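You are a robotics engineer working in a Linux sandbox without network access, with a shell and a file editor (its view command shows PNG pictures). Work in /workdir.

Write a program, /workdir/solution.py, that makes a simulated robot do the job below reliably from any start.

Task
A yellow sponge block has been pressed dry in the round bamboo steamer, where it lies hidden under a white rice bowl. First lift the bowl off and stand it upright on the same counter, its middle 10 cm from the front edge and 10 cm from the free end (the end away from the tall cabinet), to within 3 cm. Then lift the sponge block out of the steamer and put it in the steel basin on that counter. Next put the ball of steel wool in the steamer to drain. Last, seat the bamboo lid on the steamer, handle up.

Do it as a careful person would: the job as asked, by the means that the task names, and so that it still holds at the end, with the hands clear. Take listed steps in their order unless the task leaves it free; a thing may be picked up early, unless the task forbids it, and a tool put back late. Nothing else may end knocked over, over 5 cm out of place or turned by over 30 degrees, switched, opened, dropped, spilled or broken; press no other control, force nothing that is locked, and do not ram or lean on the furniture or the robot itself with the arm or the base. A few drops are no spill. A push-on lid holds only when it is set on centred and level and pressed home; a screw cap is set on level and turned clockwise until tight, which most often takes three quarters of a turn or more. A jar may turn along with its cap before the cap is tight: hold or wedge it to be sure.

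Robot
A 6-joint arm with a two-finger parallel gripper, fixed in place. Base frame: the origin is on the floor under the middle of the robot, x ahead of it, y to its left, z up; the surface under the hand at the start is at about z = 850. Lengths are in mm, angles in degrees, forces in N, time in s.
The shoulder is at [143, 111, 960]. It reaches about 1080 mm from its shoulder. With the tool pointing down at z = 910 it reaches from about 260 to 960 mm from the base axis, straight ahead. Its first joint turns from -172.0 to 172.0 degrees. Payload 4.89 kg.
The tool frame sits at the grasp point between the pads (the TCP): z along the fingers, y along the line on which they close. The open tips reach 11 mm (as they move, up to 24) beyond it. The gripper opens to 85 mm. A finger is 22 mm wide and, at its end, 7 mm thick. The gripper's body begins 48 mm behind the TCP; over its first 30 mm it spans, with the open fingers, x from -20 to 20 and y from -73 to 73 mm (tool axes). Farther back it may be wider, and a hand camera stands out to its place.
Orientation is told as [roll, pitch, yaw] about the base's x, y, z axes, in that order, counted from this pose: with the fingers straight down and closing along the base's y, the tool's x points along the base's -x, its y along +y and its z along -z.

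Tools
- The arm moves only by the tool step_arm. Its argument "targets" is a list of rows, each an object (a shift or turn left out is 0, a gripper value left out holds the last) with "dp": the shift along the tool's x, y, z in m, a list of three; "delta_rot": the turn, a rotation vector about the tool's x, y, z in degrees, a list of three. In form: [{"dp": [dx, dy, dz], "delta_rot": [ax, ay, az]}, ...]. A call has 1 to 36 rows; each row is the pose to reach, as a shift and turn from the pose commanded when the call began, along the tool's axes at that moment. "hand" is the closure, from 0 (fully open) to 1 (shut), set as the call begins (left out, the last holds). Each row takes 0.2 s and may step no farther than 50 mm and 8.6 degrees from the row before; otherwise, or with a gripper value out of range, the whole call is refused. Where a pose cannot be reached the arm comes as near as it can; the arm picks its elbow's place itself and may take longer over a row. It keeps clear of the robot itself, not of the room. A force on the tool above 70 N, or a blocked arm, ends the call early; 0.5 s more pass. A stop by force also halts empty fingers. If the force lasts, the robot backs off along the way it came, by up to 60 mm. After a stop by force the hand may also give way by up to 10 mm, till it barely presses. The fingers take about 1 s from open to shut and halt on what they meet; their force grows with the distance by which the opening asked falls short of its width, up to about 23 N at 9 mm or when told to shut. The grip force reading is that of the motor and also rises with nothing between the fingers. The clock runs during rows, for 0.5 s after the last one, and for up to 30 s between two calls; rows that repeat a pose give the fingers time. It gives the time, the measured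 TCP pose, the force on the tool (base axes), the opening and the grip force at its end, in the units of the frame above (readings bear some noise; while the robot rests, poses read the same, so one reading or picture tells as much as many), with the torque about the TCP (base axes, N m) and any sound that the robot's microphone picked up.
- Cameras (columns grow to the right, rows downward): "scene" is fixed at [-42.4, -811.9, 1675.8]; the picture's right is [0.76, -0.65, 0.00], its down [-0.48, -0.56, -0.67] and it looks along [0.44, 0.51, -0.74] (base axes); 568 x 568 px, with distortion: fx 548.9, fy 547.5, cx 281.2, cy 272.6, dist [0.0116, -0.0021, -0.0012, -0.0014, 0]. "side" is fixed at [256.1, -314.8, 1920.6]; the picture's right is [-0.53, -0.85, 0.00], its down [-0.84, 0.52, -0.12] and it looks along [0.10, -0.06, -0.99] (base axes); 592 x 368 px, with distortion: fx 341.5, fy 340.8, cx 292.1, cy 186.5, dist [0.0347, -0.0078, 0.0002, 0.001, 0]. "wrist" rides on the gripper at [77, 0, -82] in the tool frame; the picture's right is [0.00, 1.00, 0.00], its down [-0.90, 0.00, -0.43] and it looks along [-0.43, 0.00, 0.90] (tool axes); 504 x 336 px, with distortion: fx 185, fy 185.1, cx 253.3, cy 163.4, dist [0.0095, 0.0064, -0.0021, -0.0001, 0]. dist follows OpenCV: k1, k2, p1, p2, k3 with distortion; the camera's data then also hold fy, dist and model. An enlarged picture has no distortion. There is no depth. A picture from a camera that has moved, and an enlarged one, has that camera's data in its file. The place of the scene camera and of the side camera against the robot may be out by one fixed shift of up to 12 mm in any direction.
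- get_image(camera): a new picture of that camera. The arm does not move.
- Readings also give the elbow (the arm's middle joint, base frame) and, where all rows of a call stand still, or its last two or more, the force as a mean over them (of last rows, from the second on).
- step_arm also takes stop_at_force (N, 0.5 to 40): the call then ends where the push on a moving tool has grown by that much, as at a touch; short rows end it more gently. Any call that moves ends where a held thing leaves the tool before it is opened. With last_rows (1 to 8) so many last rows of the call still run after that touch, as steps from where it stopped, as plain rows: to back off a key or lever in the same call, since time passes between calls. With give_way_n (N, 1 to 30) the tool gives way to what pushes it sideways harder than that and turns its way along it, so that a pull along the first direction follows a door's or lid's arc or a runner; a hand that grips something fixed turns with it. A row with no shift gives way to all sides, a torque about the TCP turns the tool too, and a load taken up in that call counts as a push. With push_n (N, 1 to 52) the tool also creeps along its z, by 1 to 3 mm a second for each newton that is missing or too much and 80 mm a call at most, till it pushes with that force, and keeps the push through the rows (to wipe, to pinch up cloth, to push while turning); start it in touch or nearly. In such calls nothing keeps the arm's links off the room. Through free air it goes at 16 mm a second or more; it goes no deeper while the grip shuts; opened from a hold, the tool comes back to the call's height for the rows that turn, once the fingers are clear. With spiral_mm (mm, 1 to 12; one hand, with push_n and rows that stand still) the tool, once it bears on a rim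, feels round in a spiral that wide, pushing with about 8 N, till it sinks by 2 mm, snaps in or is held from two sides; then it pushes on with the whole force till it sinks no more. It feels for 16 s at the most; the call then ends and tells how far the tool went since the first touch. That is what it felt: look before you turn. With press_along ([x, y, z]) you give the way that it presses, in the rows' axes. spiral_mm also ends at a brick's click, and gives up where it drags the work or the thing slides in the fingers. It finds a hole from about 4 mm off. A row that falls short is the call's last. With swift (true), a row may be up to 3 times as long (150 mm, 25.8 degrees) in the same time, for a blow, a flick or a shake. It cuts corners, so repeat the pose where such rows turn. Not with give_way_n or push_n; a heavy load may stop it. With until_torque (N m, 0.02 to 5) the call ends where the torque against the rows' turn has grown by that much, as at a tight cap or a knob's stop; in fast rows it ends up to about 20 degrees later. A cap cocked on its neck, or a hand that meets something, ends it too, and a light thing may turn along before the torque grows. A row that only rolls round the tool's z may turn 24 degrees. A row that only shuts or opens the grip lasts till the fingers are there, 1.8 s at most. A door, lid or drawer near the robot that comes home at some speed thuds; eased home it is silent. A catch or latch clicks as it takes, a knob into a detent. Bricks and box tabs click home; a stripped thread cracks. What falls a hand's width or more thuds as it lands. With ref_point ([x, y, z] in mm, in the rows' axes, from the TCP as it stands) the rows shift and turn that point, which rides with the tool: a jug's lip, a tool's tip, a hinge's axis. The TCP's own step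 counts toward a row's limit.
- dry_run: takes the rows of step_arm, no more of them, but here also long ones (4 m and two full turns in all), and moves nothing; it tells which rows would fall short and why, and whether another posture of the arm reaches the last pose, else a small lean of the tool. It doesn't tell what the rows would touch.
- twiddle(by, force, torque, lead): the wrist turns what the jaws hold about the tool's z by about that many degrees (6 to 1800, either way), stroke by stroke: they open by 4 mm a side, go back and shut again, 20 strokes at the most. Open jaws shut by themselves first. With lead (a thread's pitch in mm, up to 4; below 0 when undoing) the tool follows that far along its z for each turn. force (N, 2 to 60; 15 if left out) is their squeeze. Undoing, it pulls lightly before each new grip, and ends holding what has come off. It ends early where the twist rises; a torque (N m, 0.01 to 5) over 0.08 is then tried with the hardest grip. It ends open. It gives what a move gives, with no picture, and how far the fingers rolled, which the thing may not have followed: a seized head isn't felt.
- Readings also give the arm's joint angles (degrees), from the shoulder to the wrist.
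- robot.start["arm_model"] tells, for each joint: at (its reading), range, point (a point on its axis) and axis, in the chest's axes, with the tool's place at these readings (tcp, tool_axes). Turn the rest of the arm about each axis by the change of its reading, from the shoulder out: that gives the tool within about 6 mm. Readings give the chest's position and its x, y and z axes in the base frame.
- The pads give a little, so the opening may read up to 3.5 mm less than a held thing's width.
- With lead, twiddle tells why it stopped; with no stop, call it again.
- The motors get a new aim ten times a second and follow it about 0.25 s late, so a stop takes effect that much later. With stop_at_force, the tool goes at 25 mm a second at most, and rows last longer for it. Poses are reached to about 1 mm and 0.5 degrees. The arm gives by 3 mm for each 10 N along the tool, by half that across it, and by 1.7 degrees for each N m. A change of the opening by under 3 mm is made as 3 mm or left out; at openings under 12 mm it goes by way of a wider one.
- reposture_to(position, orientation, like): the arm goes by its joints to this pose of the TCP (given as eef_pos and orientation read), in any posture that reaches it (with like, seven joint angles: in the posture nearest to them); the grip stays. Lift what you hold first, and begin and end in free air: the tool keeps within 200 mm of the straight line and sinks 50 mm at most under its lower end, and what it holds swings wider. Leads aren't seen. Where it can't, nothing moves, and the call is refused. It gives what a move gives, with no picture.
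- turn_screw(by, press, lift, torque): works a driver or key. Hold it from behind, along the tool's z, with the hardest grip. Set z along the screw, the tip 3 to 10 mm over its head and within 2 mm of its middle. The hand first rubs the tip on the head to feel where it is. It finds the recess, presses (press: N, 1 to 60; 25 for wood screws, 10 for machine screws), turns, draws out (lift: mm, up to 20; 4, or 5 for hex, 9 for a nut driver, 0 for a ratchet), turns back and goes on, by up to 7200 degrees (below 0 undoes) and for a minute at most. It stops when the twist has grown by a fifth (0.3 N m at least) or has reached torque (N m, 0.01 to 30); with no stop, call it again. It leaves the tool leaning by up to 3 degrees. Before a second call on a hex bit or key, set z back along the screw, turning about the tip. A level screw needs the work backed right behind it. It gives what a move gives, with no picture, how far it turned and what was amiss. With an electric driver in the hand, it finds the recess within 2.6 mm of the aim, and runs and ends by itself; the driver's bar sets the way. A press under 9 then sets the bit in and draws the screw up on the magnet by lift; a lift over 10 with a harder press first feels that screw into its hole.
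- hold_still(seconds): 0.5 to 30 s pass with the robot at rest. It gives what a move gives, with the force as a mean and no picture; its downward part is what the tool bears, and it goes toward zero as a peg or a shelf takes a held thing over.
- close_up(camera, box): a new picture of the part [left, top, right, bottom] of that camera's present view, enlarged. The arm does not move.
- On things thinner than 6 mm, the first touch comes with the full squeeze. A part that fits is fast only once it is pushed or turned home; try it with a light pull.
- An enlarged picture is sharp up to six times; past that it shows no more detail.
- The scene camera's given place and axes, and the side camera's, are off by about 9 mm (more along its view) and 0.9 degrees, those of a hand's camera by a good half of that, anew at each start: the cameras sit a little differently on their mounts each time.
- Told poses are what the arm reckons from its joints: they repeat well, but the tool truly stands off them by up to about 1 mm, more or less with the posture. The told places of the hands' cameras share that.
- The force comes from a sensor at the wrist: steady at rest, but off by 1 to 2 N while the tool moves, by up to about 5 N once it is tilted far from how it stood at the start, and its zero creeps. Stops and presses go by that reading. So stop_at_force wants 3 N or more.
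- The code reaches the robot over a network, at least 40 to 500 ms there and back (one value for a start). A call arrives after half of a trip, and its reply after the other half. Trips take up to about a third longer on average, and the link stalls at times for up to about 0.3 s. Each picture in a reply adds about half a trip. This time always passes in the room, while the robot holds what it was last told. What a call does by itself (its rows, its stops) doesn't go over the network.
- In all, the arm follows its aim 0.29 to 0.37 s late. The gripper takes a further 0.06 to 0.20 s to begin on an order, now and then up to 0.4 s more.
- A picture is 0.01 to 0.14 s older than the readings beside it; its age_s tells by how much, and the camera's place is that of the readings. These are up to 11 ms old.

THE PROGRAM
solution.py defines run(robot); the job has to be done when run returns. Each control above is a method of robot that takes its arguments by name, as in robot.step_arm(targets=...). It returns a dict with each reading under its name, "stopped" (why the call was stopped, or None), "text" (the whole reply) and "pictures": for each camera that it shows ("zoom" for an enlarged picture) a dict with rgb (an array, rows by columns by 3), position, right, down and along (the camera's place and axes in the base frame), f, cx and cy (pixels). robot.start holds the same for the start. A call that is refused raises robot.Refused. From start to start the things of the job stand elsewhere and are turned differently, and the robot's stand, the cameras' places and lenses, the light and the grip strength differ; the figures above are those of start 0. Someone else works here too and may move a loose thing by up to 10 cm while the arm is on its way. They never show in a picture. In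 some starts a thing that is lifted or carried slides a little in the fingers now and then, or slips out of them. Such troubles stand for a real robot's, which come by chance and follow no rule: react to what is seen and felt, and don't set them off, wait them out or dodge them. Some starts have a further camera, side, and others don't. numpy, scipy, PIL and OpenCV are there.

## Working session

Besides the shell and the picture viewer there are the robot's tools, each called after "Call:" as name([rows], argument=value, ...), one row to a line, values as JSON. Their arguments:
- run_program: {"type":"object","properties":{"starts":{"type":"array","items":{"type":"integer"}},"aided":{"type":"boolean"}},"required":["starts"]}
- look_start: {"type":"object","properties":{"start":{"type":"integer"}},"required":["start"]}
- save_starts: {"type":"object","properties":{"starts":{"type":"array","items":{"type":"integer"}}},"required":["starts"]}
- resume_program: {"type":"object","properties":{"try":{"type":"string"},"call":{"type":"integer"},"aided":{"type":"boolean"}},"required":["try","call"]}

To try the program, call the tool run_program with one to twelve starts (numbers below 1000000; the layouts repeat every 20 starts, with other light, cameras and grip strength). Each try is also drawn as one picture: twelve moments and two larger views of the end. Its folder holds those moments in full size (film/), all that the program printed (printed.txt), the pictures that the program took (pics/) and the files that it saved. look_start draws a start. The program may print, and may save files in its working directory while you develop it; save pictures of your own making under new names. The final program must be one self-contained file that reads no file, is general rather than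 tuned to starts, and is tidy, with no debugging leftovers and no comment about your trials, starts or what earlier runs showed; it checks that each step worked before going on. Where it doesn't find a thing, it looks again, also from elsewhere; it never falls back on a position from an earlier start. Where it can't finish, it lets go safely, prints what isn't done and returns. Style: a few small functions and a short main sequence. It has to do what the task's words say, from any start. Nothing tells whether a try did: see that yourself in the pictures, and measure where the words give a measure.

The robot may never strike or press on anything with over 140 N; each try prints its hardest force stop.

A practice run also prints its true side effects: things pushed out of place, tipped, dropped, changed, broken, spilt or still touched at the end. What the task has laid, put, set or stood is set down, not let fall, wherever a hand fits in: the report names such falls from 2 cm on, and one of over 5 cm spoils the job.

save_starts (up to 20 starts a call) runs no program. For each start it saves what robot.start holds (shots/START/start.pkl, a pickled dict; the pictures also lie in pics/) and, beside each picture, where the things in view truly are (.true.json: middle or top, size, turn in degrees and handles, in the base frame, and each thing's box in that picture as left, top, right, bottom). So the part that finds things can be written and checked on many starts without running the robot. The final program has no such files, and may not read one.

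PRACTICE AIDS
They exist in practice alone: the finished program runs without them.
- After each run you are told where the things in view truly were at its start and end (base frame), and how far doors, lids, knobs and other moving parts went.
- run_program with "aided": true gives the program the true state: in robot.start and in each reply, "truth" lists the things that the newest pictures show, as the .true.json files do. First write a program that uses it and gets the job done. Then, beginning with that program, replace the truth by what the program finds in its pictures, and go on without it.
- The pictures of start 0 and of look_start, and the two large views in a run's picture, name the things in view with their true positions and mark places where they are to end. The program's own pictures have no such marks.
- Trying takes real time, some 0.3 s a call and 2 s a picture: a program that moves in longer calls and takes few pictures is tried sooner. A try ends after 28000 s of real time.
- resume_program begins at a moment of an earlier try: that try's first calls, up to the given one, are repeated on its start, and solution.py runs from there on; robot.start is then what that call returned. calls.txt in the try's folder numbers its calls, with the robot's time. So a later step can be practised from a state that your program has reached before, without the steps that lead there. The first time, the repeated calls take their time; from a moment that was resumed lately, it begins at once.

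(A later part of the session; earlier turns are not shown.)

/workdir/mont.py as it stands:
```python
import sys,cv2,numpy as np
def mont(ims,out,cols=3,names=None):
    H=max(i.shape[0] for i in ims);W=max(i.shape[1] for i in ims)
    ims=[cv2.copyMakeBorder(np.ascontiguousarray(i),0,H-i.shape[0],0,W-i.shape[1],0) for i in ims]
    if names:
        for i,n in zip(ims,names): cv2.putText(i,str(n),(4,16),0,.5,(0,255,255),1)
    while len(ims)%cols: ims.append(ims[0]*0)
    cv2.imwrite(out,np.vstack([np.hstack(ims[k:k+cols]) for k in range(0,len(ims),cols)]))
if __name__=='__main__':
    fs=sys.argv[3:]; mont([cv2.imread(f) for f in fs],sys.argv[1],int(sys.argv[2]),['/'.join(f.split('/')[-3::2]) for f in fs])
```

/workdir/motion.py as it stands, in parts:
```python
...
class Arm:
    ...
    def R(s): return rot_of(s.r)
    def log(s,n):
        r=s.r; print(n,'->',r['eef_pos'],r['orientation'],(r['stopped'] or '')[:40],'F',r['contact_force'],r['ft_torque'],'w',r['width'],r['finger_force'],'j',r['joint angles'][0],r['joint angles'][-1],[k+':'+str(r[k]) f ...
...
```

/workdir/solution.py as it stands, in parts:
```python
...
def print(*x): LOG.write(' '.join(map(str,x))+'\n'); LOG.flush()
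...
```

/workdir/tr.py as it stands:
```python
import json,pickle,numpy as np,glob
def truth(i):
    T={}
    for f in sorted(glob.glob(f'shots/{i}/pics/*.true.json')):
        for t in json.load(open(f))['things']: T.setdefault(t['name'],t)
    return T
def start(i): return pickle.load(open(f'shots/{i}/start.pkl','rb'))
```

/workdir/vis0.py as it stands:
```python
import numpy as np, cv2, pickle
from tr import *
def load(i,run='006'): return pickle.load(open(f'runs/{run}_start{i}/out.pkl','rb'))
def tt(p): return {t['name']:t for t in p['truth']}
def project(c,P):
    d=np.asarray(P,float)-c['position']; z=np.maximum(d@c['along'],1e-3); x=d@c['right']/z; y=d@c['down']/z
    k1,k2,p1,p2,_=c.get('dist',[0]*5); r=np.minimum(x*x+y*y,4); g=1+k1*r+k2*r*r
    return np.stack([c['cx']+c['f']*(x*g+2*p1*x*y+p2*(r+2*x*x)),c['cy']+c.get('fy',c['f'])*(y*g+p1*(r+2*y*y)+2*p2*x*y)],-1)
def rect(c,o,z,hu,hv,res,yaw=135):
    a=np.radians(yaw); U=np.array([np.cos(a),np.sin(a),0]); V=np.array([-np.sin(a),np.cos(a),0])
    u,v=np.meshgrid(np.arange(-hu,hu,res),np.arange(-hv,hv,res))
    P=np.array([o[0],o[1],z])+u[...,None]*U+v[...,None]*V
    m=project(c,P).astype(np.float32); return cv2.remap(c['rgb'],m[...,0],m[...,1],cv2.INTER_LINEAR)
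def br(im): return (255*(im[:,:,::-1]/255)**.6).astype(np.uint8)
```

View /workdir/pics/a.png

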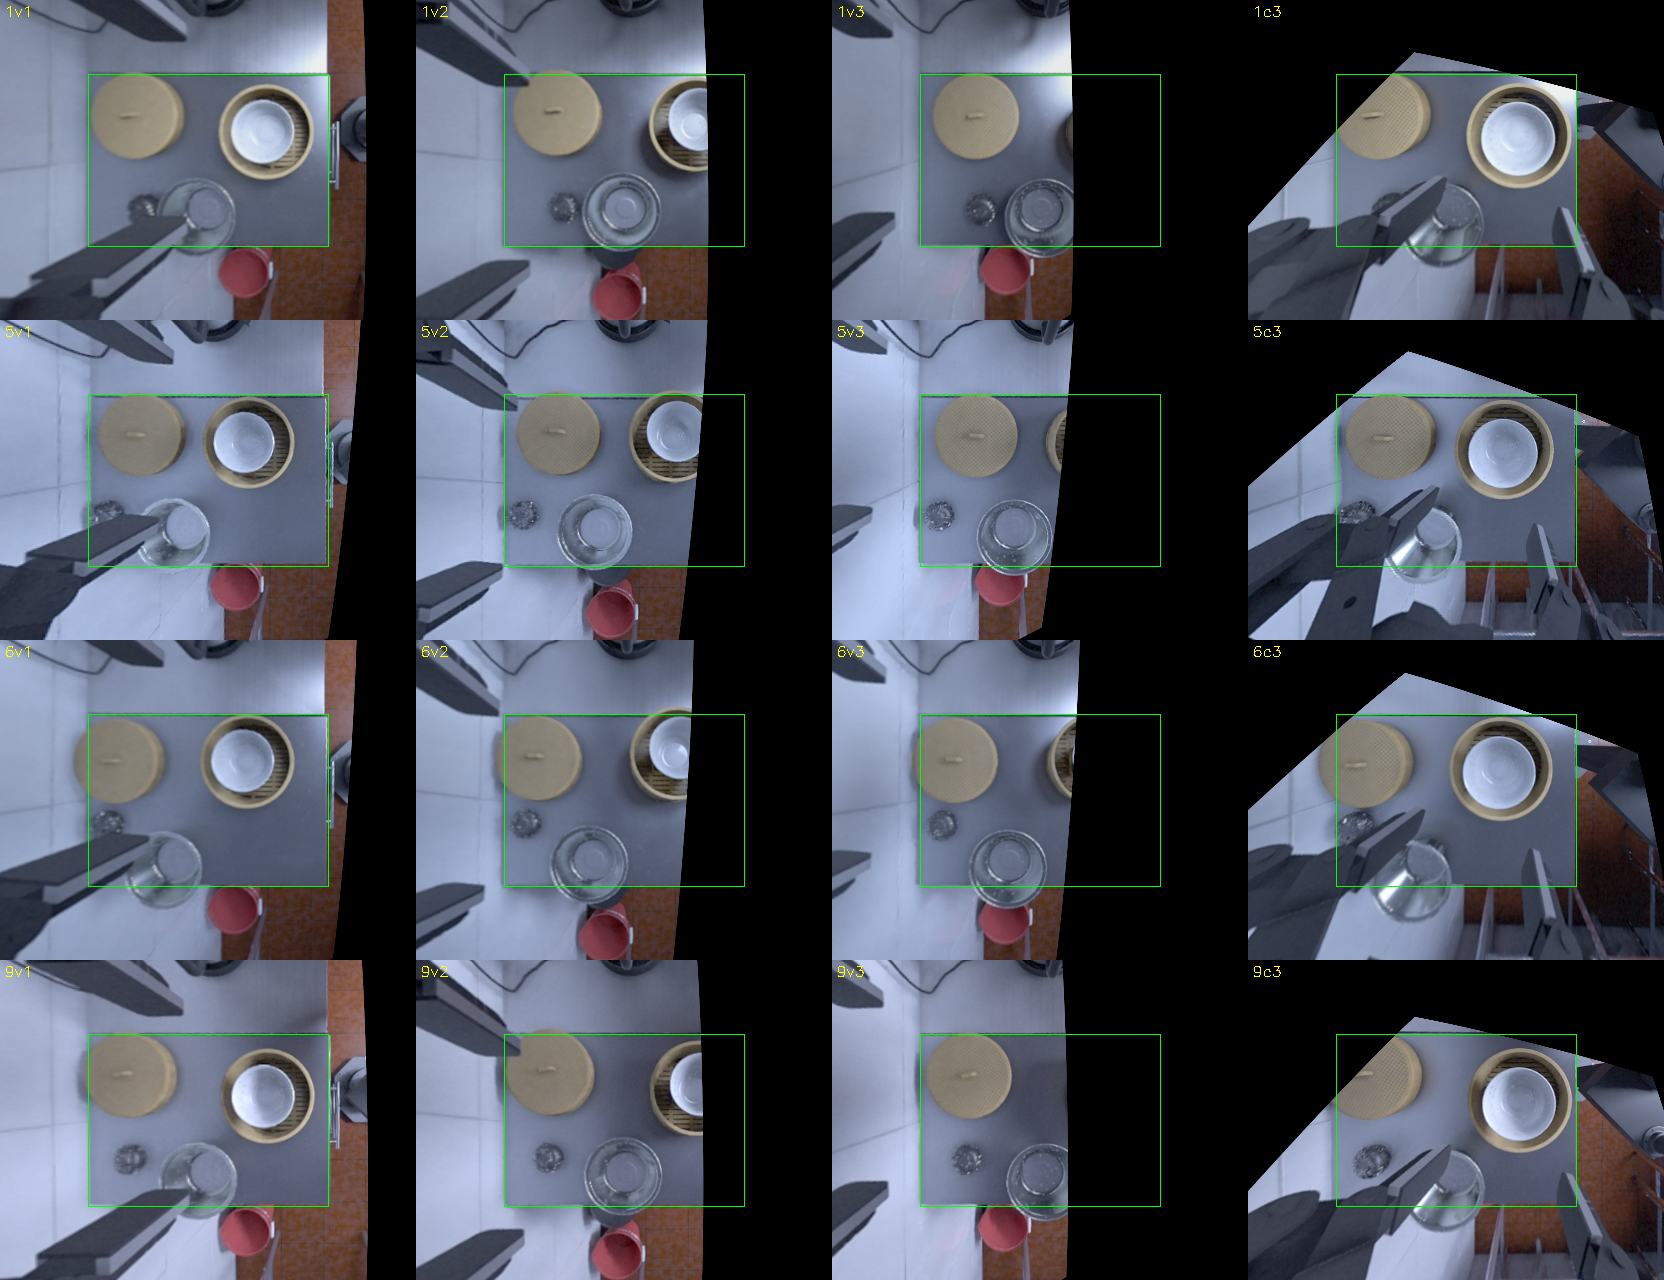

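```bash
cd /workdir; python3 - <<'E'
from vis0 import *
def ch(c,P,r=2):
    out=[]
    for p in P:
        u,v=project(c,p).astype(int)
        if r<=u<c['rgb'].shape[1]-r and r<=v<c['rgb'].shape[0]-r: out.append(c['rgb'][v-r:v+r+1,u-r:u+r+1].reshape(-1,3).mean(0))
    if not out: return '-'.ljust(18)
    m=np.median(out,0)+4; return f'{np.log(m[0]/m[1]):5.2f} {np.log(m[1]/m[2]):5.2f} {m[1]-4:3.0f} |'
U=np.array([-.7071,.7071,0]);V=np.array([-.7071,-.7071,0])
print('lid, counter, floor, bowl, [sponge]')
for i in range(20):
    T=truth(i); c=start(i)['pictures']['scene']; l=np.array(T['steamer lid']['centre'])+[0,0,8]; o=np.array(T['top of the drawer unit']['top'])
    s=f'{i:2d} '+ch(c,[l+40*U,l-40*U,l+40*V,l-40*V])+ch(c,[o+200*U+114*V])+ch(c,[np.array(T['white rice bowl']['centre'])+[0,0,27]])
    if 1<=i<=10:
        O=load(i); c=O['v1']; s+='  W '+ch(c,[l+40*U,l-40*U,l+40*V,l-40*V])+ch(c,[o+200*U+114*V])+ch(c,[o+330*U+200*V,o+250*U+250*V])+ch(O['sp'],[np.array(tt(O['sp'])['sponge']['centre'])+[0,0,15]])
    print(s)
E
```

```text
lid, counter, floor, bowl, [sponge]
 0  0.10  0.14  66 |-0.12 -0.31 120 |-0.14 -0.30  55 |
 1  0.11  0.21 113 |-0.12 -0.25 145 |-0.12 -0.26  85 |  W  0.09  0.21  94 |-0.13 -0.29  51 | 0.60  0.27  20 |-0.71  0.16  81 |
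 2  0.11  0.12  78 |-0.12 -0.36  41 |-0.11 -0.30  71 |  W  0.13  0.12  82 |-0.09 -0.36  44 | 0.85  0.23   8 |-0.68  0.15  45 |
 3  0.13  0.13  56 |-0.07 -0.27  47 |-0.07 -0.25  58 |  W  0.10  0.15  57 |-0.10 -0.31  32 | 0.75  0.22   9 |-0.74  0.14  42 |
 4  0.07  0.14  78 |-0.16 -0.34  39 |-0.14 -0.27  97 |  W  0.04  0.12 105 |-0.17 -0.32  59 | 0.60  0.17  17 |-0.77  0.12  59 |
 5  0.05  0.13  58 |-0.15 -0.29 156 |-0.17 -0.33  58 |  W  0.05  0.10  78 |-0.17 -0.34  56 | 0.58  0.24  21 |-0.79  0.08  50 |
 6  0.06  0.13  72 |-0.16 -0.37  36 |-0.15 -0.29 114 |  W  0.06  0.13  78 |-0.14 -0.34  45 | 0.64  0.32  14 |-0.72  0.10  64 |
 7  0.11  0.16  87 |-0.13 -0.32  46 |-0.11 -0.27  69 |  W  0.12  0.14 108 |-0.11 -0.30  61 | 0.74  0.37  15 |-0.65  0.14  60 |
 8  0.08  0.14  68 |-0.13 -0.29  52 |-0.12 -0.26  65 |  W  0.10  0.14  77 |-0.11 -0.31  46 | 0.76  0.26  10 |-0.70  0.15  44 |
 9  0.11  0.18  79 |-0.09 -0.30  56 |-0.11 -0.27  76 |  W  0.10  0.14  81 |-0.11 -0.33  53 | 0.58  0.22  33 |-0.68  0.12  66 |
10  0.04  0.11  75 |-0.18 -0.34  98 |-0.19 -0.30  52 |  W  0.04  0.16  70 |-0.19 -0.33  41 | 0.58  0.37  16 |-0.82  0.13  36 |
11  0.16  0.22  82 |-0.01 -0.20  76 |-0.06 -0.23  70 |
12 -0.00  0.11  71 |-0.25 -0.35  64 |-0.21 -0.31 117 |
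13  0.14  0.15  93 |-0.09 -0.31  44 |-0.06 -0.27 102 |
14  0.18  0.20  84 |-0.02 -0.30  42 |-0.04 -0.22 141 |
15  0.13  0.15  73 |-0.13 -0.40  26 |-0.11 -0.32  48 |
16  0.12  0.15  74 |-0.09 -0.33  57 |-0.11 -0.30  52 |
17  0.18  0.18  69 |-0.04 -0.33  48 |-0.03 -0.24 165 |
18  0.09  0.13  73 |-0.14 -0.31  64 |-0.12 -0.29  51 |
19  0.10  0.21  65 |-0.13 -0.31  37 |-0.10 -0.24  75 |
```

```bash
mkdir -p /workdir/src; cd /workdir; cat > src/a_head.py <<'E'
"""Bowl off the steamer, sponge into the basin, steel wool into the steamer, lid on.

Lengths are in mm and angles in degrees, in the base frame unless said otherwise.
"""
from collections import namedtuple
from itertools import product

import cv2
import numpy as np
from scipy import ndimage, optimize, signal
from scipy.spatial.transform import Rotation

UP = np.array([0.0, 0.0, 1.0])
COUNTER_Z, COUNTER_DEPTH, COUNTER_WIDTH = 850.0, 600.0, 430.0

# Round things: the outline's radius, its height over the foot, and the picture layer that shows it.
Shape = namedtuple("Shape", "radius height layer")
SHAPES = {"steamer": Shape(100.0, 69.0, "yellow"), "lid": Shape(100.0, 27.0, "yellow"),
          "basin": Shape(85.0, 53.0, "light"), "bowl": Shape(61.0, 52.0, "light")}
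STEAMER_FLOOR, BASIN_FLOOR = 19.0, 7.0
SPONGE_SIZE = (90.0, 60.0, 29.0)
WOOL_RADIUS, WOOL_HEIGHT = 32.0, 31.0


class Trouble(Exception):
    """A step did not go as planned."""


# ---------------------------------------------------------------- geometry

def unit(angle):
    """Level unit vectors with these headings."""
    a = np.radians(angle)
    return np.stack([np.cos(a), np.sin(a), np.zeros_like(a)], -1)


def heading(vector):
    return np.degrees(np.arctan2(vector[1], vector[0]))


def at_height(point, z):
    return np.array([point[0], point[1], z])


def apart(points, other):
    """Distance as seen from above."""
    return np.linalg.norm((points - other)[..., :2], axis=-1)


def grid(centre, half, cell):
    """A level square of points around a centre; x grows with the column and y with the row."""
    steps = np.arange(-(half // cell), half // cell + 1) * cell
    x, y = np.meshgrid(steps, steps)
    return centre + np.stack([x, y, 0 * x], -1)


def tool_axes(yaw, lean=0.0, toward=0.0):
    """Fingers down, hand camera facing `yaw`, the wrist leant toward the heading `toward`."""
    tip = Rotation.from_rotvec(lean * unit(toward + 90), degrees=True)
    return (tip * Rotation.from_euler("z", yaw, degrees=True)).as_matrix() @ np.diag([-1.0, 1.0, -1.0])


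def finger_reach(width):
    """How far the fingertips stand beyond the TCP at this opening."""
    return np.sqrt(57 ** 2 - (width / 2 - 6) ** 2) - 33


def finger_corners(width, side, margin=0.0):
    """Corners of one finger and its links in the tool frame, from the tip to the root."""
    half, tip = width / 2, finger_reach(width)
    sections = [(11, half, half + 7, tip + margin), (11, half, half + 13, tip - 36),
                (20, half / 2, half + 31, tip - 52), (20, 0, max(half + 31, 60), -78)]
    return np.array([[(sx * (x + margin), side * y, z) for sx in (-1, 1) for y in (inner - margin, outer + margin)]
                     for x, inner, outer, z in sections])

E
cat > src/b_vision.py <<'E'

# ---------------------------------------------------------------- seeing

class View:
    """A picture with its camera's geometry and the colour layers that the finders use."""

    def __init__(self, picture, mount=np.zeros(6), hidden=()):
        self.picture = picture
        self.origin, self.axes = camera_pose(picture, mount)
        rgb = picture["rgb"].astype(np.float32) + 4
        tint = np.log(cv2.GaussianBlur(rgb, (0, 0), 1.0))
        tint -= tint[..., 1:2]
        lit = tint[rgb[..., 1] > np.percentile(rgb[..., 1], 30)]
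        grey = np.median(lit[lit[:, 2] > np.median(lit[:, 2])], axis=0)
        rgb /= np.exp(grey) * np.median(rgb[..., 1])
        red, warm = (tint - grey)[..., 0], (grey - tint)[..., 2]
        self.layers = {
            "light": rgb.mean(-1),
            "yellow": 3 * rgb @ np.float32([-0.25, 1, -0.75]),
            "bamboo": (warm > 0.25) & (red > 0) & (red < 0.42),
            "floor": red > 0.45,
            "green": (red < -0.25) & (warm > 0.2),
            "foam": (red < 0.42) & (warm > 0.95),
            "clear": np.ones(red.shape, np.uint8)}
        for corners in hidden:
            outline = cv2.convexHull(np.int32(self.project(corners).reshape(-1, 2)))
            cv2.fillConvexPoly(self.layers["clear"], outline, 0)

    def project(self, points):
        local = (points - self.origin) @ self.axes
        x, y = (local[..., i] / np.maximum(local[..., 2], 1e-3) for i in (0, 1))
        k1, k2, p1, p2 = self.picture.get("dist", np.zeros(4))[:4]
        r2 = np.minimum(x * x + y * y, 4)
        gain = 1 + k1 * r2 + k2 * r2 * r2
        x, y = x * gain + 2 * p1 * x * y + p2 * (r2 + 2 * x * x), y * gain + 2 * p2 * x * y + p1 * (r2 + 2 * y * y)
        f = self.picture["f"]
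        return np.stack([self.picture["cx"] + f * x, self.picture["cy"] + self.picture.get("fy", f) * y], -1)

    def sample(self, layer, points):
        """The layer's values where these points (rows x columns x 3) appear."""
        where = np.float32(np.clip(self.project(points), -99, 9999))
        border = cv2.BORDER_CONSTANT if layer == "clear" else cv2.BORDER_REPLICATE
        return cv2.remap(np.float32(self.layers[layer]), where, None, cv2.INTER_LINEAR, borderMode=border)


def camera_pose(picture, mount):
    """The camera's place and axes, corrected by a shift and turn in its own frame."""
    told = np.column_stack([picture["right"], picture["down"], picture["along"]])
    return picture["position"] + told @ mount[:3], told @ Rotation.from_rotvec(mount[3:], degrees=True).as_matrix()


def disc_mean(image, inner, outer):
    """Mean over a ring (radii in cells) around every cell."""
    r = apart(grid(np.zeros(3), outer, 1), 0)
    ring = (r >= inner) & (r <= outer)
    return signal.fftconvolve(image, ring / ring.sum(), "same")


def best_cell(score, points):
    cell = np.unravel_index(np.argmax(score), score.shape)
    return points[cell], score[cell]


def circle_votes(view, shape, points):
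    """For each point of a 2 mm grid, the share of a circle around it that runs along an edge."""
    plan = view.sample(shape.layer, points)
    slope = ndimage.gaussian_filter(plan, 1, (0, 1)) + 1j * ndimage.gaussian_filter(plan, 1, (1, 0))
    edges = slope ** 2 / (abs(slope) ** 2 + 0.012 ** 2) * view.sample("clear", points)
    offset = grid(np.zeros(3), shape.radius + 8, 2) @ [1, 1j, 0]
    ring = np.exp(-((abs(offset) - shape.radius) / 2.5) ** 2)
    return signal.fftconvolve(edges, ring * np.exp(-2j * np.angle(offset)) / ring.sum(), "same").real


def trace_edge(view, layer, points, outward, span):
    """Move each point, by up to `span` along `outward`, onto the steepest fall of the layer."""
    steps = np.arange(-span - 2, span + 2.1, 0.25)
    lines = points[:, None] + steps[:, None] * outward[:, None]
    fall = -ndimage.gaussian_filter1d(view.sample(layer, lines), 3, order=1, mode="nearest")
    peak = fall.argmax(1)
    good = (view.sample("clear", lines).min(1) > 0.9) & (abs(steps[peak]) < span)
    good &= fall.max(1) > 0.25 * np.median(fall.max(1))
    return lines[np.arange(len(lines)), peak][good]


def trace_circle(view, shape, centre, axis, span):
    spokes = unit(np.arange(0, 360, 2.0))
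    spokes -= np.outer(spokes @ axis, axis)
    spokes /= np.linalg.norm(spokes, axis=1, keepdims=True)
    return trace_edge(view, shape.layer, centre + shape.radius * spokes, spokes, span)


def ray_radii(origin, rays, centre, axis):
    """How far from the centre the rays cross the plane square to the axis."""
    hits = origin + rays * (((centre - origin) @ axis) / (rays @ axis))[:, None]
    return np.linalg.norm(hits - centre, axis=1)


def robust_fit(residuals, guess, scale=0.7):
    return optimize.least_squares(residuals, guess, loss="cauchy", f_scale=scale)


def fit_circle(view, shape, centre, axis=UP, level=True):
    """Refine a round outline: (centre, axis, share of it seen). Unless level, also its height and tilt."""
    for span in (10, 6, 4):
        rays = trace_circle(view, shape, centre, axis, span) - view.origin
        if len(rays) < 30:
            return centre, axis, 0.0

        def model(p):
            if level:
                return centre + [p[0], p[1], 0], axis, shape.radius + p[2]
            tilted = axis + [p[3] / 100, p[4] / 100, 0]
            return centre + p[:3], tilted / np.linalg.norm(tilted), shape.radius

        fit = robust_fit(lambda p: ray_radii(view.origin, rays, *model(p)[:2]) - model(p)[2], np.zeros(3 if level else 5))
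        centre, axis, _ = model(fit.x)
    return centre, axis, np.sum(abs(fit.fun) < 1.5) / 180


def find_round(view, name, near, reach, foot=COUNTER_Z):
    """The middle of the outline of a round thing within reach of a place, or None."""
    shape = SHAPES[name]
    points = grid(at_height(near, foot + shape.height), reach + shape.radius + 8, 2)
    centre, votes = best_cell(circle_votes(view, shape, points) * (apart(points, near) <= reach), points)
    return centre, votes


def calibrate_mount(views, centre):
    """The hand camera's true seat on its mount, from views of the steamer's rim all round: (mount, error)."""
    shape = SHAPES["steamer"]
    rays = [(trace_circle(view, shape, seen, UP, 4) - view.origin) @ view.axes for view, seen in views]

    def residuals(p):
        poses = [camera_pose(view.picture, p[:6]) for view, _ in views]
        radii = [ray_radii(origin, r @ axes.T, centre + [p[6], p[7], 0], UP) for (origin, axes), r in zip(poses, rays)]
        return np.concatenate([np.concatenate(radii) - shape.radius - p[8], p[:3] / 5, p[3:6] * 2, p[8:] * 5])

    fit = robust_fit(residuals, optimize.least_squares(residuals, np.zeros(9)).x)
    return fit.x, np.median(abs(fit.fun))
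E
cat > dev.py <<'E'
import numpy as np,pickle,cv2
from tr import *
from mont import mont
import glob
for f in sorted(glob.glob('src/[a-b]_*.py')): exec(open(f).read())
def load(i,run='006'): return pickle.load(open(f'runs/{run}_start{i}/out.pkl','rb'))
def tt(p): return {t['name']:t for t in p['truth']}
def C(p,n): return np.array(tt(p)[n]['centre'])
def mk(p,mount=np.zeros(6)):
    r=p['reading']; R=Rotation.from_euler('xyz',r['orientation'],degrees=True).as_matrix()@np.diag([-1.,1,-1])
    hid=[np.array(r['eef_pos'])+finger_corners(r['width'],s,4)[k:k+2]@R.T for s in(-1,1) for k in range(3)]
    return View(p,mount,hid)
def br(im): return (255*(im[:,:,::-1]/255)**.6).astype(np.uint8)
np.set_printoptions(precision=1,suppress=True,linewidth=200)
E
python3 - <<'E'
from dev import *
M={}
for i in range(1,11):
    o=load(i); vs=[]; m=C(o['v1'],'bamboo steamer'); s=''
    for k in('v1','c1','c2','c3'):
        v=mk(o[k]); c,vo=find_round(v,'steamer',m,130); c,_,sh=fit_circle(v,SHAPES['steamer'],c); vs.append((v,c)); s+=f'{(c-m)[:2]} {vo:.2f} {sh:.2f} '
    x,e=calibrate_mount(vs,vs[0][1]); M[i]=x[:6]
    print(i,s,'| cal',x[:6],'err',vs[0][1][:2]+x[6:8]-m[:2],f'dR {x[8]:.2f} res {e:.2f}')
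pickle.dump(M,open('M.pkl','wb'))
ims=[]
for i,k in((1,'v1'),(2,'bowl2'),(4,'lheld')):
    p=load(i)[k]; v=mk(p,M[i]); im=br(p['rgb']); im[v.layers['clear']==0,2]+=60; im[v.layers['floor'],0]=255; im[v.layers['bamboo'],1]=220; im[v.layers['foam']]=(255,0,255); ims.append(im)
mont(ims,'pics/a.png',3)
E
```

```text
1 [-1.7  3. ] 0.99 1.00 [-3.3 -0.5] 0.95 0.80 [-1.2  4.1] 0.96 0.90 [3.5 3.7] 0.96 0.91  | cal [-2.9  3.8  3.9  0.2  0.4  0.1] err [0.7 0.7] dR 0.10 res 0.15
2 [0.2 7.6] 0.97 0.87 [-6.6  3.9] 0.97 0.89 [1.  7.2] 0.97 0.97 [6.  0.3] 0.98 0.94  | cal [-6.7  0.8  0.9 -0.4  0.1  0.2] err [-0.8  0.5] dR -0.65 res 0.26
3 [-3.4 -0.3] 0.98 0.89 [ 1.4 -2.3] 0.98 0.96 [-2.  -2.2] 0.98 0.97 [-3.   1.4] 0.98 1.00  | cal [ 2.5 -3.5 -3.1 -0.8 -0.3  1.9] err [-0.2  0.2] dR 0.39 res 0.31
4 [2.  2.9] 0.98 0.97 [-4.7  3.5] 0.98 0.99 [1.7 4.1] 0.99 0.99 [ 3.7 -2.1] 0.99 1.00  | cal [-6.7  2.2  1.   0.4  0.2  0.3] err [-1.2 -0.4] dR -0.45 res 0.19
5 [-3.2 -2.8] 0.95 0.91 [ 3.5 -1.8] 0.74 0.00 [-2.  -4.6] 0.75 0.00 [-6.5 -0.3] 0.78 0.00  | cal [  3.9  -6.5 -13.1  -1.1   0.1   0.2] err [-0.6  0.8] dR -0.02 res 0.33
6 [ 1.3 -1.7] 0.99 0.99 [2.9 2.4] 0.94 0.87 [ 2.9 -1.7] 0.99 1.00 [-0.7 -2.9] 0.99 1.00  | cal [-2.7 -4.8 -3.  -0.4  0.4  0.2] err [0.3 0.3] dR 0.09 res 0.20
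7 [-10.4   0.2] 0.98 0.94 [-4.  -7.2] 0.93 0.99 [-8.3  0.4] 0.93 0.88 [-1.9  6.1] 0.95 0.97  | cal [ 1.   4.1 -3.2 -0.5  0.6  0.1] err [-1.2 -0.8] dR -0.71 res 0.19
8 [ 3.3 -2.8] 0.95 0.86 [3.5 4.8] 0.76 0.32 [ 3.8 -3. ] 0.75 0.00 [-2.9 -5.4] 0.77 0.21  | cal [ 0.6 -5.7 -8.6 -0.2  0.4 -2.8] err [-1.1  0.6] dR -1.23 res 0.31
9 [-3.5  4. ] 0.98 0.93 [-4.4 -2.1] 0.97 0.97 [-3.9  2.7] 0.98 0.93 [1.1 3.4] 0.98 1.00  | cal [ 2.2  1.9  2.4 -0.3 -0.4 -0. ] err [-0.9 -0.1] dR -0.04 res 0.20
10 [-2.7  6.2] 0.96 0.88 [-4.6  0.9] 0.97 0.96 [-2.7  4.9] 0.96 0.92 [1.7 3.8] 0.97 0.92  | cal [-0.1  0.9  1.7 -0.4 -0.4  0. ] err [-1.1  1.5] dR -0.80 res 0.25
```

View /workdir/pics/a.png

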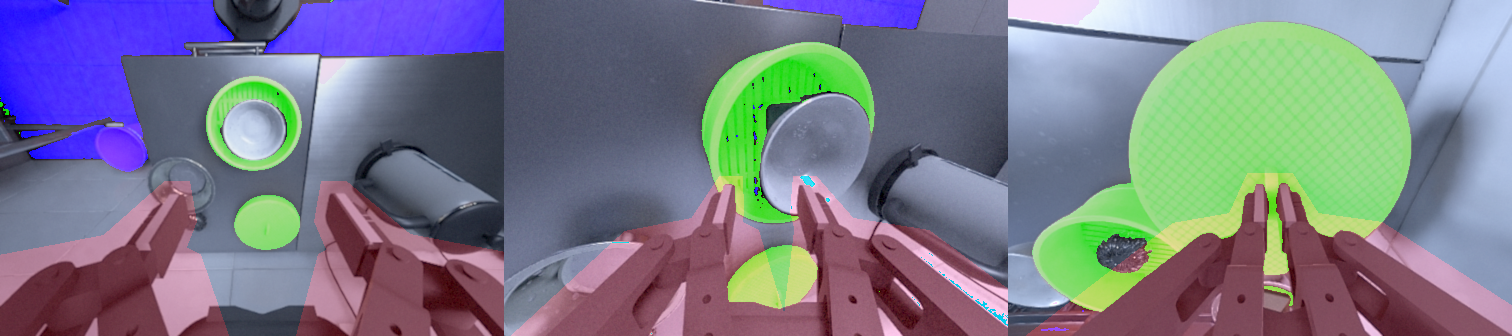

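```bash
cd /workdir; python3 - <<'E'
s=open('src/b_vision.py').read()
i=s.index('def trace_circle'); s=s[:i]+'''def fit_circle(view, shape, centre, axis=UP, level=True):
    """Refine a round outline of known size in space; unless it is taken as level, its tilt too."""
    def moved(p):
        tilted = axis if level else axis + [p[3] / 100, p[4] / 100, 0]
        return centre + p[:3], tilted / np.linalg.norm(tilted)

    def misses(p):
        middle, normal = moved(p)
        hits = view.origin + rays * (((middle - view.origin) @ normal) / (rays @ normal))[:, None]
        return np.linalg.norm(hits - middle, axis=1) - shape.radius

    for span in (12, 6, 4):
        spokes = unit(np.arange(0, 360, 2.0))
        spokes -= np.outer(spokes @ axis, axis)
        spokes /= np.linalg.norm(spokes, axis=1, keepdims=True)
        rays = trace_edge(view, shape.layer, centre + shape.radius * spokes, spokes, span) - view.origin
        if len(rays) < 30:
            return Circle(centre, axis, 0.0)
        fit = optimize.least_squares(misses, np.zeros(3 if level else 5), loss="cauchy", f_scale=span / 6)
        centre, axis = moved(fit.x)
    return Circle(centre, axis, np.sum(abs(fit.fun) < 1.5) / len(spokes))


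def find_round(view, name, near, reach, foot=COUNTER_Z):
    """The middle of the outline of a round thing within reach of a place, or None."""
    shape = SHAPES[name]
    points = grid(at_height(near, foot + shape.height), reach + shape.radius + 8, 2)
    centre, votes = best_cell(circle_votes(view, shape, points) * (apart(points, near) <= reach), points)
    return centre, votes


def calibrate_mount(sightings):
    """The hand camera's seat on its mount, from (view, rim centre) of the steamer all round: (mount, miss)."""
    rim = at_height(sightings[0][1], COUNTER_Z + SHAPES["steamer"].height)

    def misses(p):
        errors = []
        for view, centre in sightings:
            origin, axes = camera_pose(view.picture, p[:6])
            seen = origin + (1 + p[8] / 100) * axes @ ((centre - view.origin) @ view.axes)
            errors.append((seen - rim - [p[6], p[7], 0]) / [0.5, 0.5, 1.5])
        return np.concatenate([*errors, p[:3] / 6, p[3:6] / 0.4, p[8:] / 0.4])

    fit = optimize.least_squares(misses, np.zeros(9))
    return fit.x, np.abs(fit.fun[:3 * len(sightings)]).max()
'''
open('src/b_vision.py','w').write(s)
s=open('src/a_head.py').read()
s=s.replace('STEAMER_FLOOR, BASIN','Circle = namedtuple("Circle", "centre axis share")\nSTEAMER_FLOOR, BASIN',1)
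open('src/a_head.py','w').write(s)
E
python3 - <<'E'
from dev import *
M={}
for i in range(1,11):
    o=load(i); vs=[]; m=C(o['v1'],'bamboo steamer'); s=''
    for k in('v1','c1','c2','c3'):
        v=mk(o[k]); c,vo=find_round(v,'steamer',m,130); c,_,sh=fit_circle(v,SHAPES['steamer'],c); vs.append((v,c)); s+=f'{c[2]-919:.1f} {sh:.2f}, '
    x,e=calibrate_mount(vs); M[i]=x[:6]
    print(i,s,'| cal',x[:6],'err',vs[0][1][:2]+x[6:8]-m[:2],f'scale {x[8]:.2f} res {e:.2f}')
pickle.dump(M,open('M.pkl','wb'))
for name,tn,dz,ks in(('steamer','bamboo steamer',-36,['bowl','sp']),('lid','steamer lid',-26,['v3','lid','lid2']),('lid','steamer lid',-26,['lheld','lheld2','end']),('bowl','white rice bowl',-26.5,['c2','bowl','bowl2','bheld','bdown']),('basin','steel basin',-27,['v2','spheld2','basin'])):
  print(name,ks)
  for i in range(1,11):
    o=load(i); s=''
    for k in ks:
        if k not in o or tn not in tt(o[k]): continue
        v=mk(o[k],M[i]); t=C(o[k],tn); foot=t[2]+dz; c,vo=find_round(v,name,t+[20,-30,0],120,foot)
        c2,ax,sh=fit_circle(v,SHAPES[name],c,level=k not in('lheld','lheld2','end','bheld'))
        s+=f'{c2-at_height(t,foot+SHAPES[name].height)} {vo:.2f} {sh:.2f} '+(f't{np.degrees(ax[:2])}' if ax[2]<1 else '')+'|'
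    print(i,s)
E
```

```text
1 2.9 1.00, 2.1 0.80, 2.3 0.90, 2.5 0.91,  | cal [-2.   3.2  4.   0.1  0.3  0. ] err [0.7 0.7] scale 0.05 res 0.37
2 -3.3 0.87, -1.4 0.89, -2.0 0.96, -1.5 0.93,  | cal [-6.2  2.4 -0.5 -0.2  0.  -0. ] err [-0.8  0.5] scale -0.11 res 0.67
3 -1.3 0.89, -2.0 0.92, -1.5 0.97, -1.3 0.99,  | cal [ 3.5 -2.2 -2.4 -0.6 -0.1 -0. ] err [-0.3  0.3] scale 0.15 res 0.65
4 -1.0 0.95, -0.7 0.99, -0.9 0.99, -0.5 1.00,  | cal [-5.8  1.9  0.   0.3  0.2  0. ] err [-1.2 -0.4] scale -0.11 res 0.45
5 -12.9 0.94, -11.0 0.99, -11.3 0.97, -11.0 1.00,  | cal [  5.3  -1.7 -12.3  -0.4  -0.2  -0. ] err [-1.3  0.5] scale -0.17 res 0.69
6 -1.3 0.99, -1.5 0.87, -1.2 1.00, -0.7 1.00,  | cal [-1.6 -3.9 -2.9 -0.3  0.3  0. ] err [0.4 0.3] scale 0.06 res 0.57
7 -9.0 0.95, -7.1 0.99, -7.4 0.97, -6.6 0.97,  | cal [ 2.1  6.  -4.5 -0.3  0.5  0.1] err [-1.3 -0.8] scale -0.17 res 0.74
8 -11.8 0.89, -10.0 0.87, -10.5 0.98, -10.0 0.99,  | cal [ -0.5  -3.5 -12.4  -0.    0.1   0. ] err [-1.   0.4] scale -0.23 res 0.71
9 0.5 0.93, 0.7 0.97, 0.9 0.92, 1.0 1.00,  | cal [ 1.3  2.7  2.3 -0.2 -0.3 -0. ] err [-0.9 -0.1] scale 0.02 res 0.35
10 -2.9 0.89, -1.1 0.97, -1.4 0.92, -1.2 0.92,  | cal [-0.8  2.6 -0.  -0.1 -0.3 -0. ] err [-1.1  1.6] scale -0.12 res 0.67
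steamer ['bowl', 'sp']
1 [0.9 1.1 0.1] 0.91 0.88 |[0.9 1.2 0.1] 0.86 0.83 |
2 [-0.7  0.4 -0.1] 0.93 0.88 |[-0.6  0.2  0.4] 0.91 0.87 |
3 [-0.   0.2  0.8] 0.93 0.86 |[-0.1  0.2  1.1] 0.92 0.86 |
4 [-1.1  0.1 -0.4] 0.94 0.91 |[-1.  -0.2  0.3] 0.92 0.89 |
5 [-1.   0.1  0.1] 0.93 0.91 |[-1.   0.2  0.4] 0.90 0.88 |
6 [0.9 0.5 0.2] 0.96 0.93 |[0.8 0.6 0.3] 0.93 0.89 |
7 [-0.9 -0.5 -0. ] 0.90 0.83 |[-0.7 -0.6  0.1] 0.89 0.86 |
8 [-0.5  0.7 -0.3] 0.94 0.92 |[-0.5  0.3  0.1] 0.90 0.88 |
9 [-1.3 -0.7  0.5] 0.93 0.74 |[-1.4 -0.5  0.7] 0.92 0.88 |
10 [-1.1  1.3  0.1] 0.92 0.81 |[-1.1  1.2  0.1] 0.90 0.86 |
lid ['v3', 'lid', 'lid2']
1 [0.3 1.1 1.8] 0.99 0.98 |[0.2 1.2 2.2] 0.98 1.00 |[0.3 1.3 2.6] 0.70 0.73 |
2 [-0.3 -0.4  2. ] 0.96 0.81 |[-0.1  0.2  1.9] 0.96 0.90 |[-0.3  0.4  2.9] 0.68 0.71 |
3 [-0.3 -0.   0.6] 0.98 0.84 |
4 [-0.5 -0.7  1. ] 0.98 0.98 |[-0.8  0.   2.1] 0.97 0.99 |[-0.  -0.6  2.8] 0.67 0.71 |
5 [-0.7  0.1  0.9] 0.98 0.95 |
6 [0.8 0.7 1.7] 0.98 0.90 |[1.3 0.6 2. ] 0.98 0.98 |[1.6 0.5 2.8] 0.71 0.73 |
7 [-1.1  0.   1.1] 0.98 0.87 |[-0.2 -0.2  2.5] 0.97 0.97 |[ 0.4 -0.2  2.8] 0.66 0.60 |
8 [-0.5  0.4  0.3] 0.98 0.90 |
9 [-1.4 -0.8  1.6] 0.98 0.89 |[-1.2 -1.   2.2] 0.96 0.94 |[-1.1 -1.   3. ] 0.66 0.72 |
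10 [-1.9  1.   0.8] 0.95 0.83 |[-1.1  0.1  2.8] 0.93 0.94 |[-1.7  0.2  3.2] 0.66 0.72 |
lid ['lheld', 'lheld2', 'end']
1 [1.1 1.8 3.5] 0.54 0.56 t[-0.1  0.2]|[0.9 1.9 3.5] 0.55 0.57 t[0.4 1.4]|[ 0.7 -0.8 17.3] 0.99 0.79 t[-1.6 -3.2]|
2 [-0.9 -0.2  3.6] 0.54 0.63 t[-0.4 -0.2]|[-0.  -0.1  3.4] 0.52 0.63 t[0.  0.3]|[ -2.2  -4.1 -19.2] 0.43 0.37 t[-4.6  9.1]|
3 
4 [ 0.2 -0.6  3.7] 0.55 0.62 t[0.4 0.2]|[ 0.3 -0.4  3.4] 0.55 0.63 t[0.5 0.6]|[-0.7 -0.4  2.5] 0.96 0.96 t[0.4 1. ]|
5 
6 
7 
8 
9 [-1.5 -1.   2.8] 0.56 0.58 t[ 0.5 -0.5]|[-1.9 -1.4  3.6] 0.54 0.58 t[-0. -1.]|[-1.  -0.8  3.2] 0.96 0.98 t[ 0.8 -0.6]|
10 [-0.6  0.7  4.4] 0.52 0.61 t[-0.1  0.3]|[-1.2  1.3  3.3] 0.55 0.62 t[0.2 0.3]|[-2.   3.7  2.7] 0.53 0.78 t[-16.2  20.7]|
bowl ['c2', 'bowl', 'bowl2', 'bheld', 'bdown']
1 [0.7 1.7 0.1] 0.96 1.00 |[ 0.6  1.9 -0. ] 0.95 1.00 |[-0.   1.8  0.3] 0.76 0.76 |[ 0.9  2.4 -0.6] 0.50 0.54 t[-0.8  0.1]|[ 0.5  1.4 -0.5] 0.96 1.00 |
2 [-0.5  0.6  0.5] 0.95 1.00 |[-0.7  0.5  0.6] 0.94 1.00 |[-1.3  0.2  1.2] 0.74 0.69 |[-21.9 -14.7  13.7] 0.41 0.41 t[ 3.6 -1.6]|[-1.   0.7 -0.4] 0.95 1.00 |
3 [-0.1  0.8  1.5] 0.96 1.00 |[-0.1  1.1  1.3] 0.95 1.00 |[-0.9  1.   0.2] 0.73 0.58 |[-102.   -61.5   80.2] 0.41 0.00 t[21.1  8.7]|[-0.2  1.4  0.2] 0.95 1.00 |
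4 [-1.1  0.3  0.2] 0.96 1.00 |[-1.   0.5  0.2] 0.95 1.00 |[-1.7  0.8  0.5] 0.70 0.67 |[-1.1  2.4 -0.1] 0.46 0.46 t[-0.8  0.5]|[-0.3  0.8 -1.2] 0.93 1.00 |
5 [-1.   0.3 -0.2] 0.93 1.00 |[-1.   0.4 -0. ] 0.92 1.00 |[-1.4  0.2  0.3] 0.67 0.63 |[-0.7  0.5  0.7] 0.44 0.43 t[-0.2  0.4]|[-0.6  0.3 -0.8] 0.95 1.00 |
6 [0.7 1.  0.5] 0.95 1.00 |[1.  1.  0.5] 0.94 1.00 |[0.4 1.4 0.7] 0.71 0.70 |[1.2 1.7 0.3] 0.39 0.48 t[-0.4  0.7]|[ 1.   0.3 -0.1] 0.96 1.00 |
7 [-0.8 -0.4  0.3] 0.95 1.00 |[-0.9 -0.3  0.7] 0.94 1.00 |[-1.  -0.3  0.7] 0.71 0.68 |[-13.7 -10.2  10.6] 0.44 0.42 t[ 2.9 -1.3]|[ 0.3  0.4 -0.4] 0.96 1.00 |
8 [-0.9  0.5 -0.1] 0.96 1.00 |[-0.6  0.9 -0.2] 0.95 0.99 |[-0.9  0.4  0.1] 0.74 0.66 |[ 0.1  1.5 -0.6] 0.47 0.49 t[-0.3  0.3]|[ 0.1  0.9 -1.9] 0.80 0.94 |
9 [-1.4 -0.2  0.1] 0.95 1.00 |[-1.7 -0.5  0.4] 0.95 1.00 |[-1.7 -0.6  0.6] 0.75 0.73 |[-13.2 -10.9   7.9] 0.47 0.46 t[ 1.7 -1.9]|[-1.4 -0.4 -0.6] 0.97 1.00 |
10 [-1.2  1.2 -0.3] 0.93 1.00 |[-1.2  1.3 -0.2] 0.92 1.00 |[-1.4  1.2  0.6] 0.73 0.75 |[-1.6  0.5  1.3] 0.40 0.46 t[ 0.1 -0.2]|[-1.1  0.8 -0.9] 0.96 1.00 |
basin ['v2', 'spheld2', 'basin']
1 [1.3 3.  9.5] 0.85 0.95 |[  9.2   3.  -10.7] 0.53 0.42 |[  1.1  -7.4 -12.4] 0.55 0.43 |
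2 [0.8 1.9 7.8] 0.84 0.88 |[-1.7  1.7 -2.6] 0.37 0.41 |[-1.5  0.7  1.3] 0.50 0.57 |
3 [ 1.3  4.4 12.7] 0.77 0.95 |[-0.5  2.2  1.7] 0.57 0.69 |[-0.4  2.3  3.3] 0.82 0.91 |
4 [-0.9  1.6  7.6] 0.84 0.85 |[0.2 4.  2. ] 0.37 0.36 |[-1.7  1.7  1.7] 0.86 0.83 |
5 [-0.4  2.7  7.1] 0.85 0.84 |[-0.5  2.1 -2.1] 0.31 0.32 |[-1.   1.2  1.8] 0.77 0.94 |
6 [ -4.3  -7.6 -23.5] 0.81 0.57 |[  7.4   8.5 -10. ] 0.32 0.23 |[-1.8 -6.   8.8] 0.29 0.48 |
7 [0.8 2.4 8.3] 0.84 0.76 |[1.  4.2 2.6] 0.34 0.34 |[0.1 1.1 2.7] 0.70 0.86 |
8 [-0.7  3.2  5. ] 0.83 0.82 |[-1.3  2.2  0.4] 0.66 0.62 |[-1.5  1.9  1.5] 0.88 0.84 |
9 [-0.2  1.9  7.4] 0.83 0.96 |[ 9.5 12.   5.5] 0.36 0.23 |[  5.7   1.3 -19.5] 0.63 0.52 |
10 [1.5 3.1 5.7] 0.80 0.86 |[-2.5  0.8 -5.4] 0.36 0.41 |[-1.9  1.7  2.1] 0.80 0.69 |
```

```bash
cd /workdir; sed -i 's/Shape(100.0, 27.0, "yellow")/Shape(100.0, 30.0, "yellow")/' src/a_head.py; python3 - <<'E'
from dev import *
M=pickle.load(open('M.pkl','rb'))
ims=[];ns=[]
for i,k in((1,'lid'),(1,'lid2'),(2,'lid'),(2,'lid2'),(4,'lid'),(4,'lid2'),(6,'lid'),(6,'lid2'),(7,'lid'),(7,'lid2'),(9,'lid'),(9,'lid2'),(10,'lid'),(10,'lid2')):
    p=load(i)[k]; v=mk(p,M[i]); t=tt(p)['steamer lid']; P=grid(at_height(t['centre'],897),45,.4)
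    L=v.sample('light',P); L=np.clip(128+200*np.log(L/np.median(L)),0,255).astype(np.uint8); L=cv2.cvtColor(L,cv2.COLOR_GRAY2BGR)
    e=unit(t['yaw'])[:2]; cv2.line(L,tuple(np.int32(112+e*85)),tuple(np.int32(112+e*110)),(0,0,255),1); ims.append(L); ns.append(f'{i}{k}')
mont(ims,'pics/a.png',7,ns)
E
```

```text
(no output)
```

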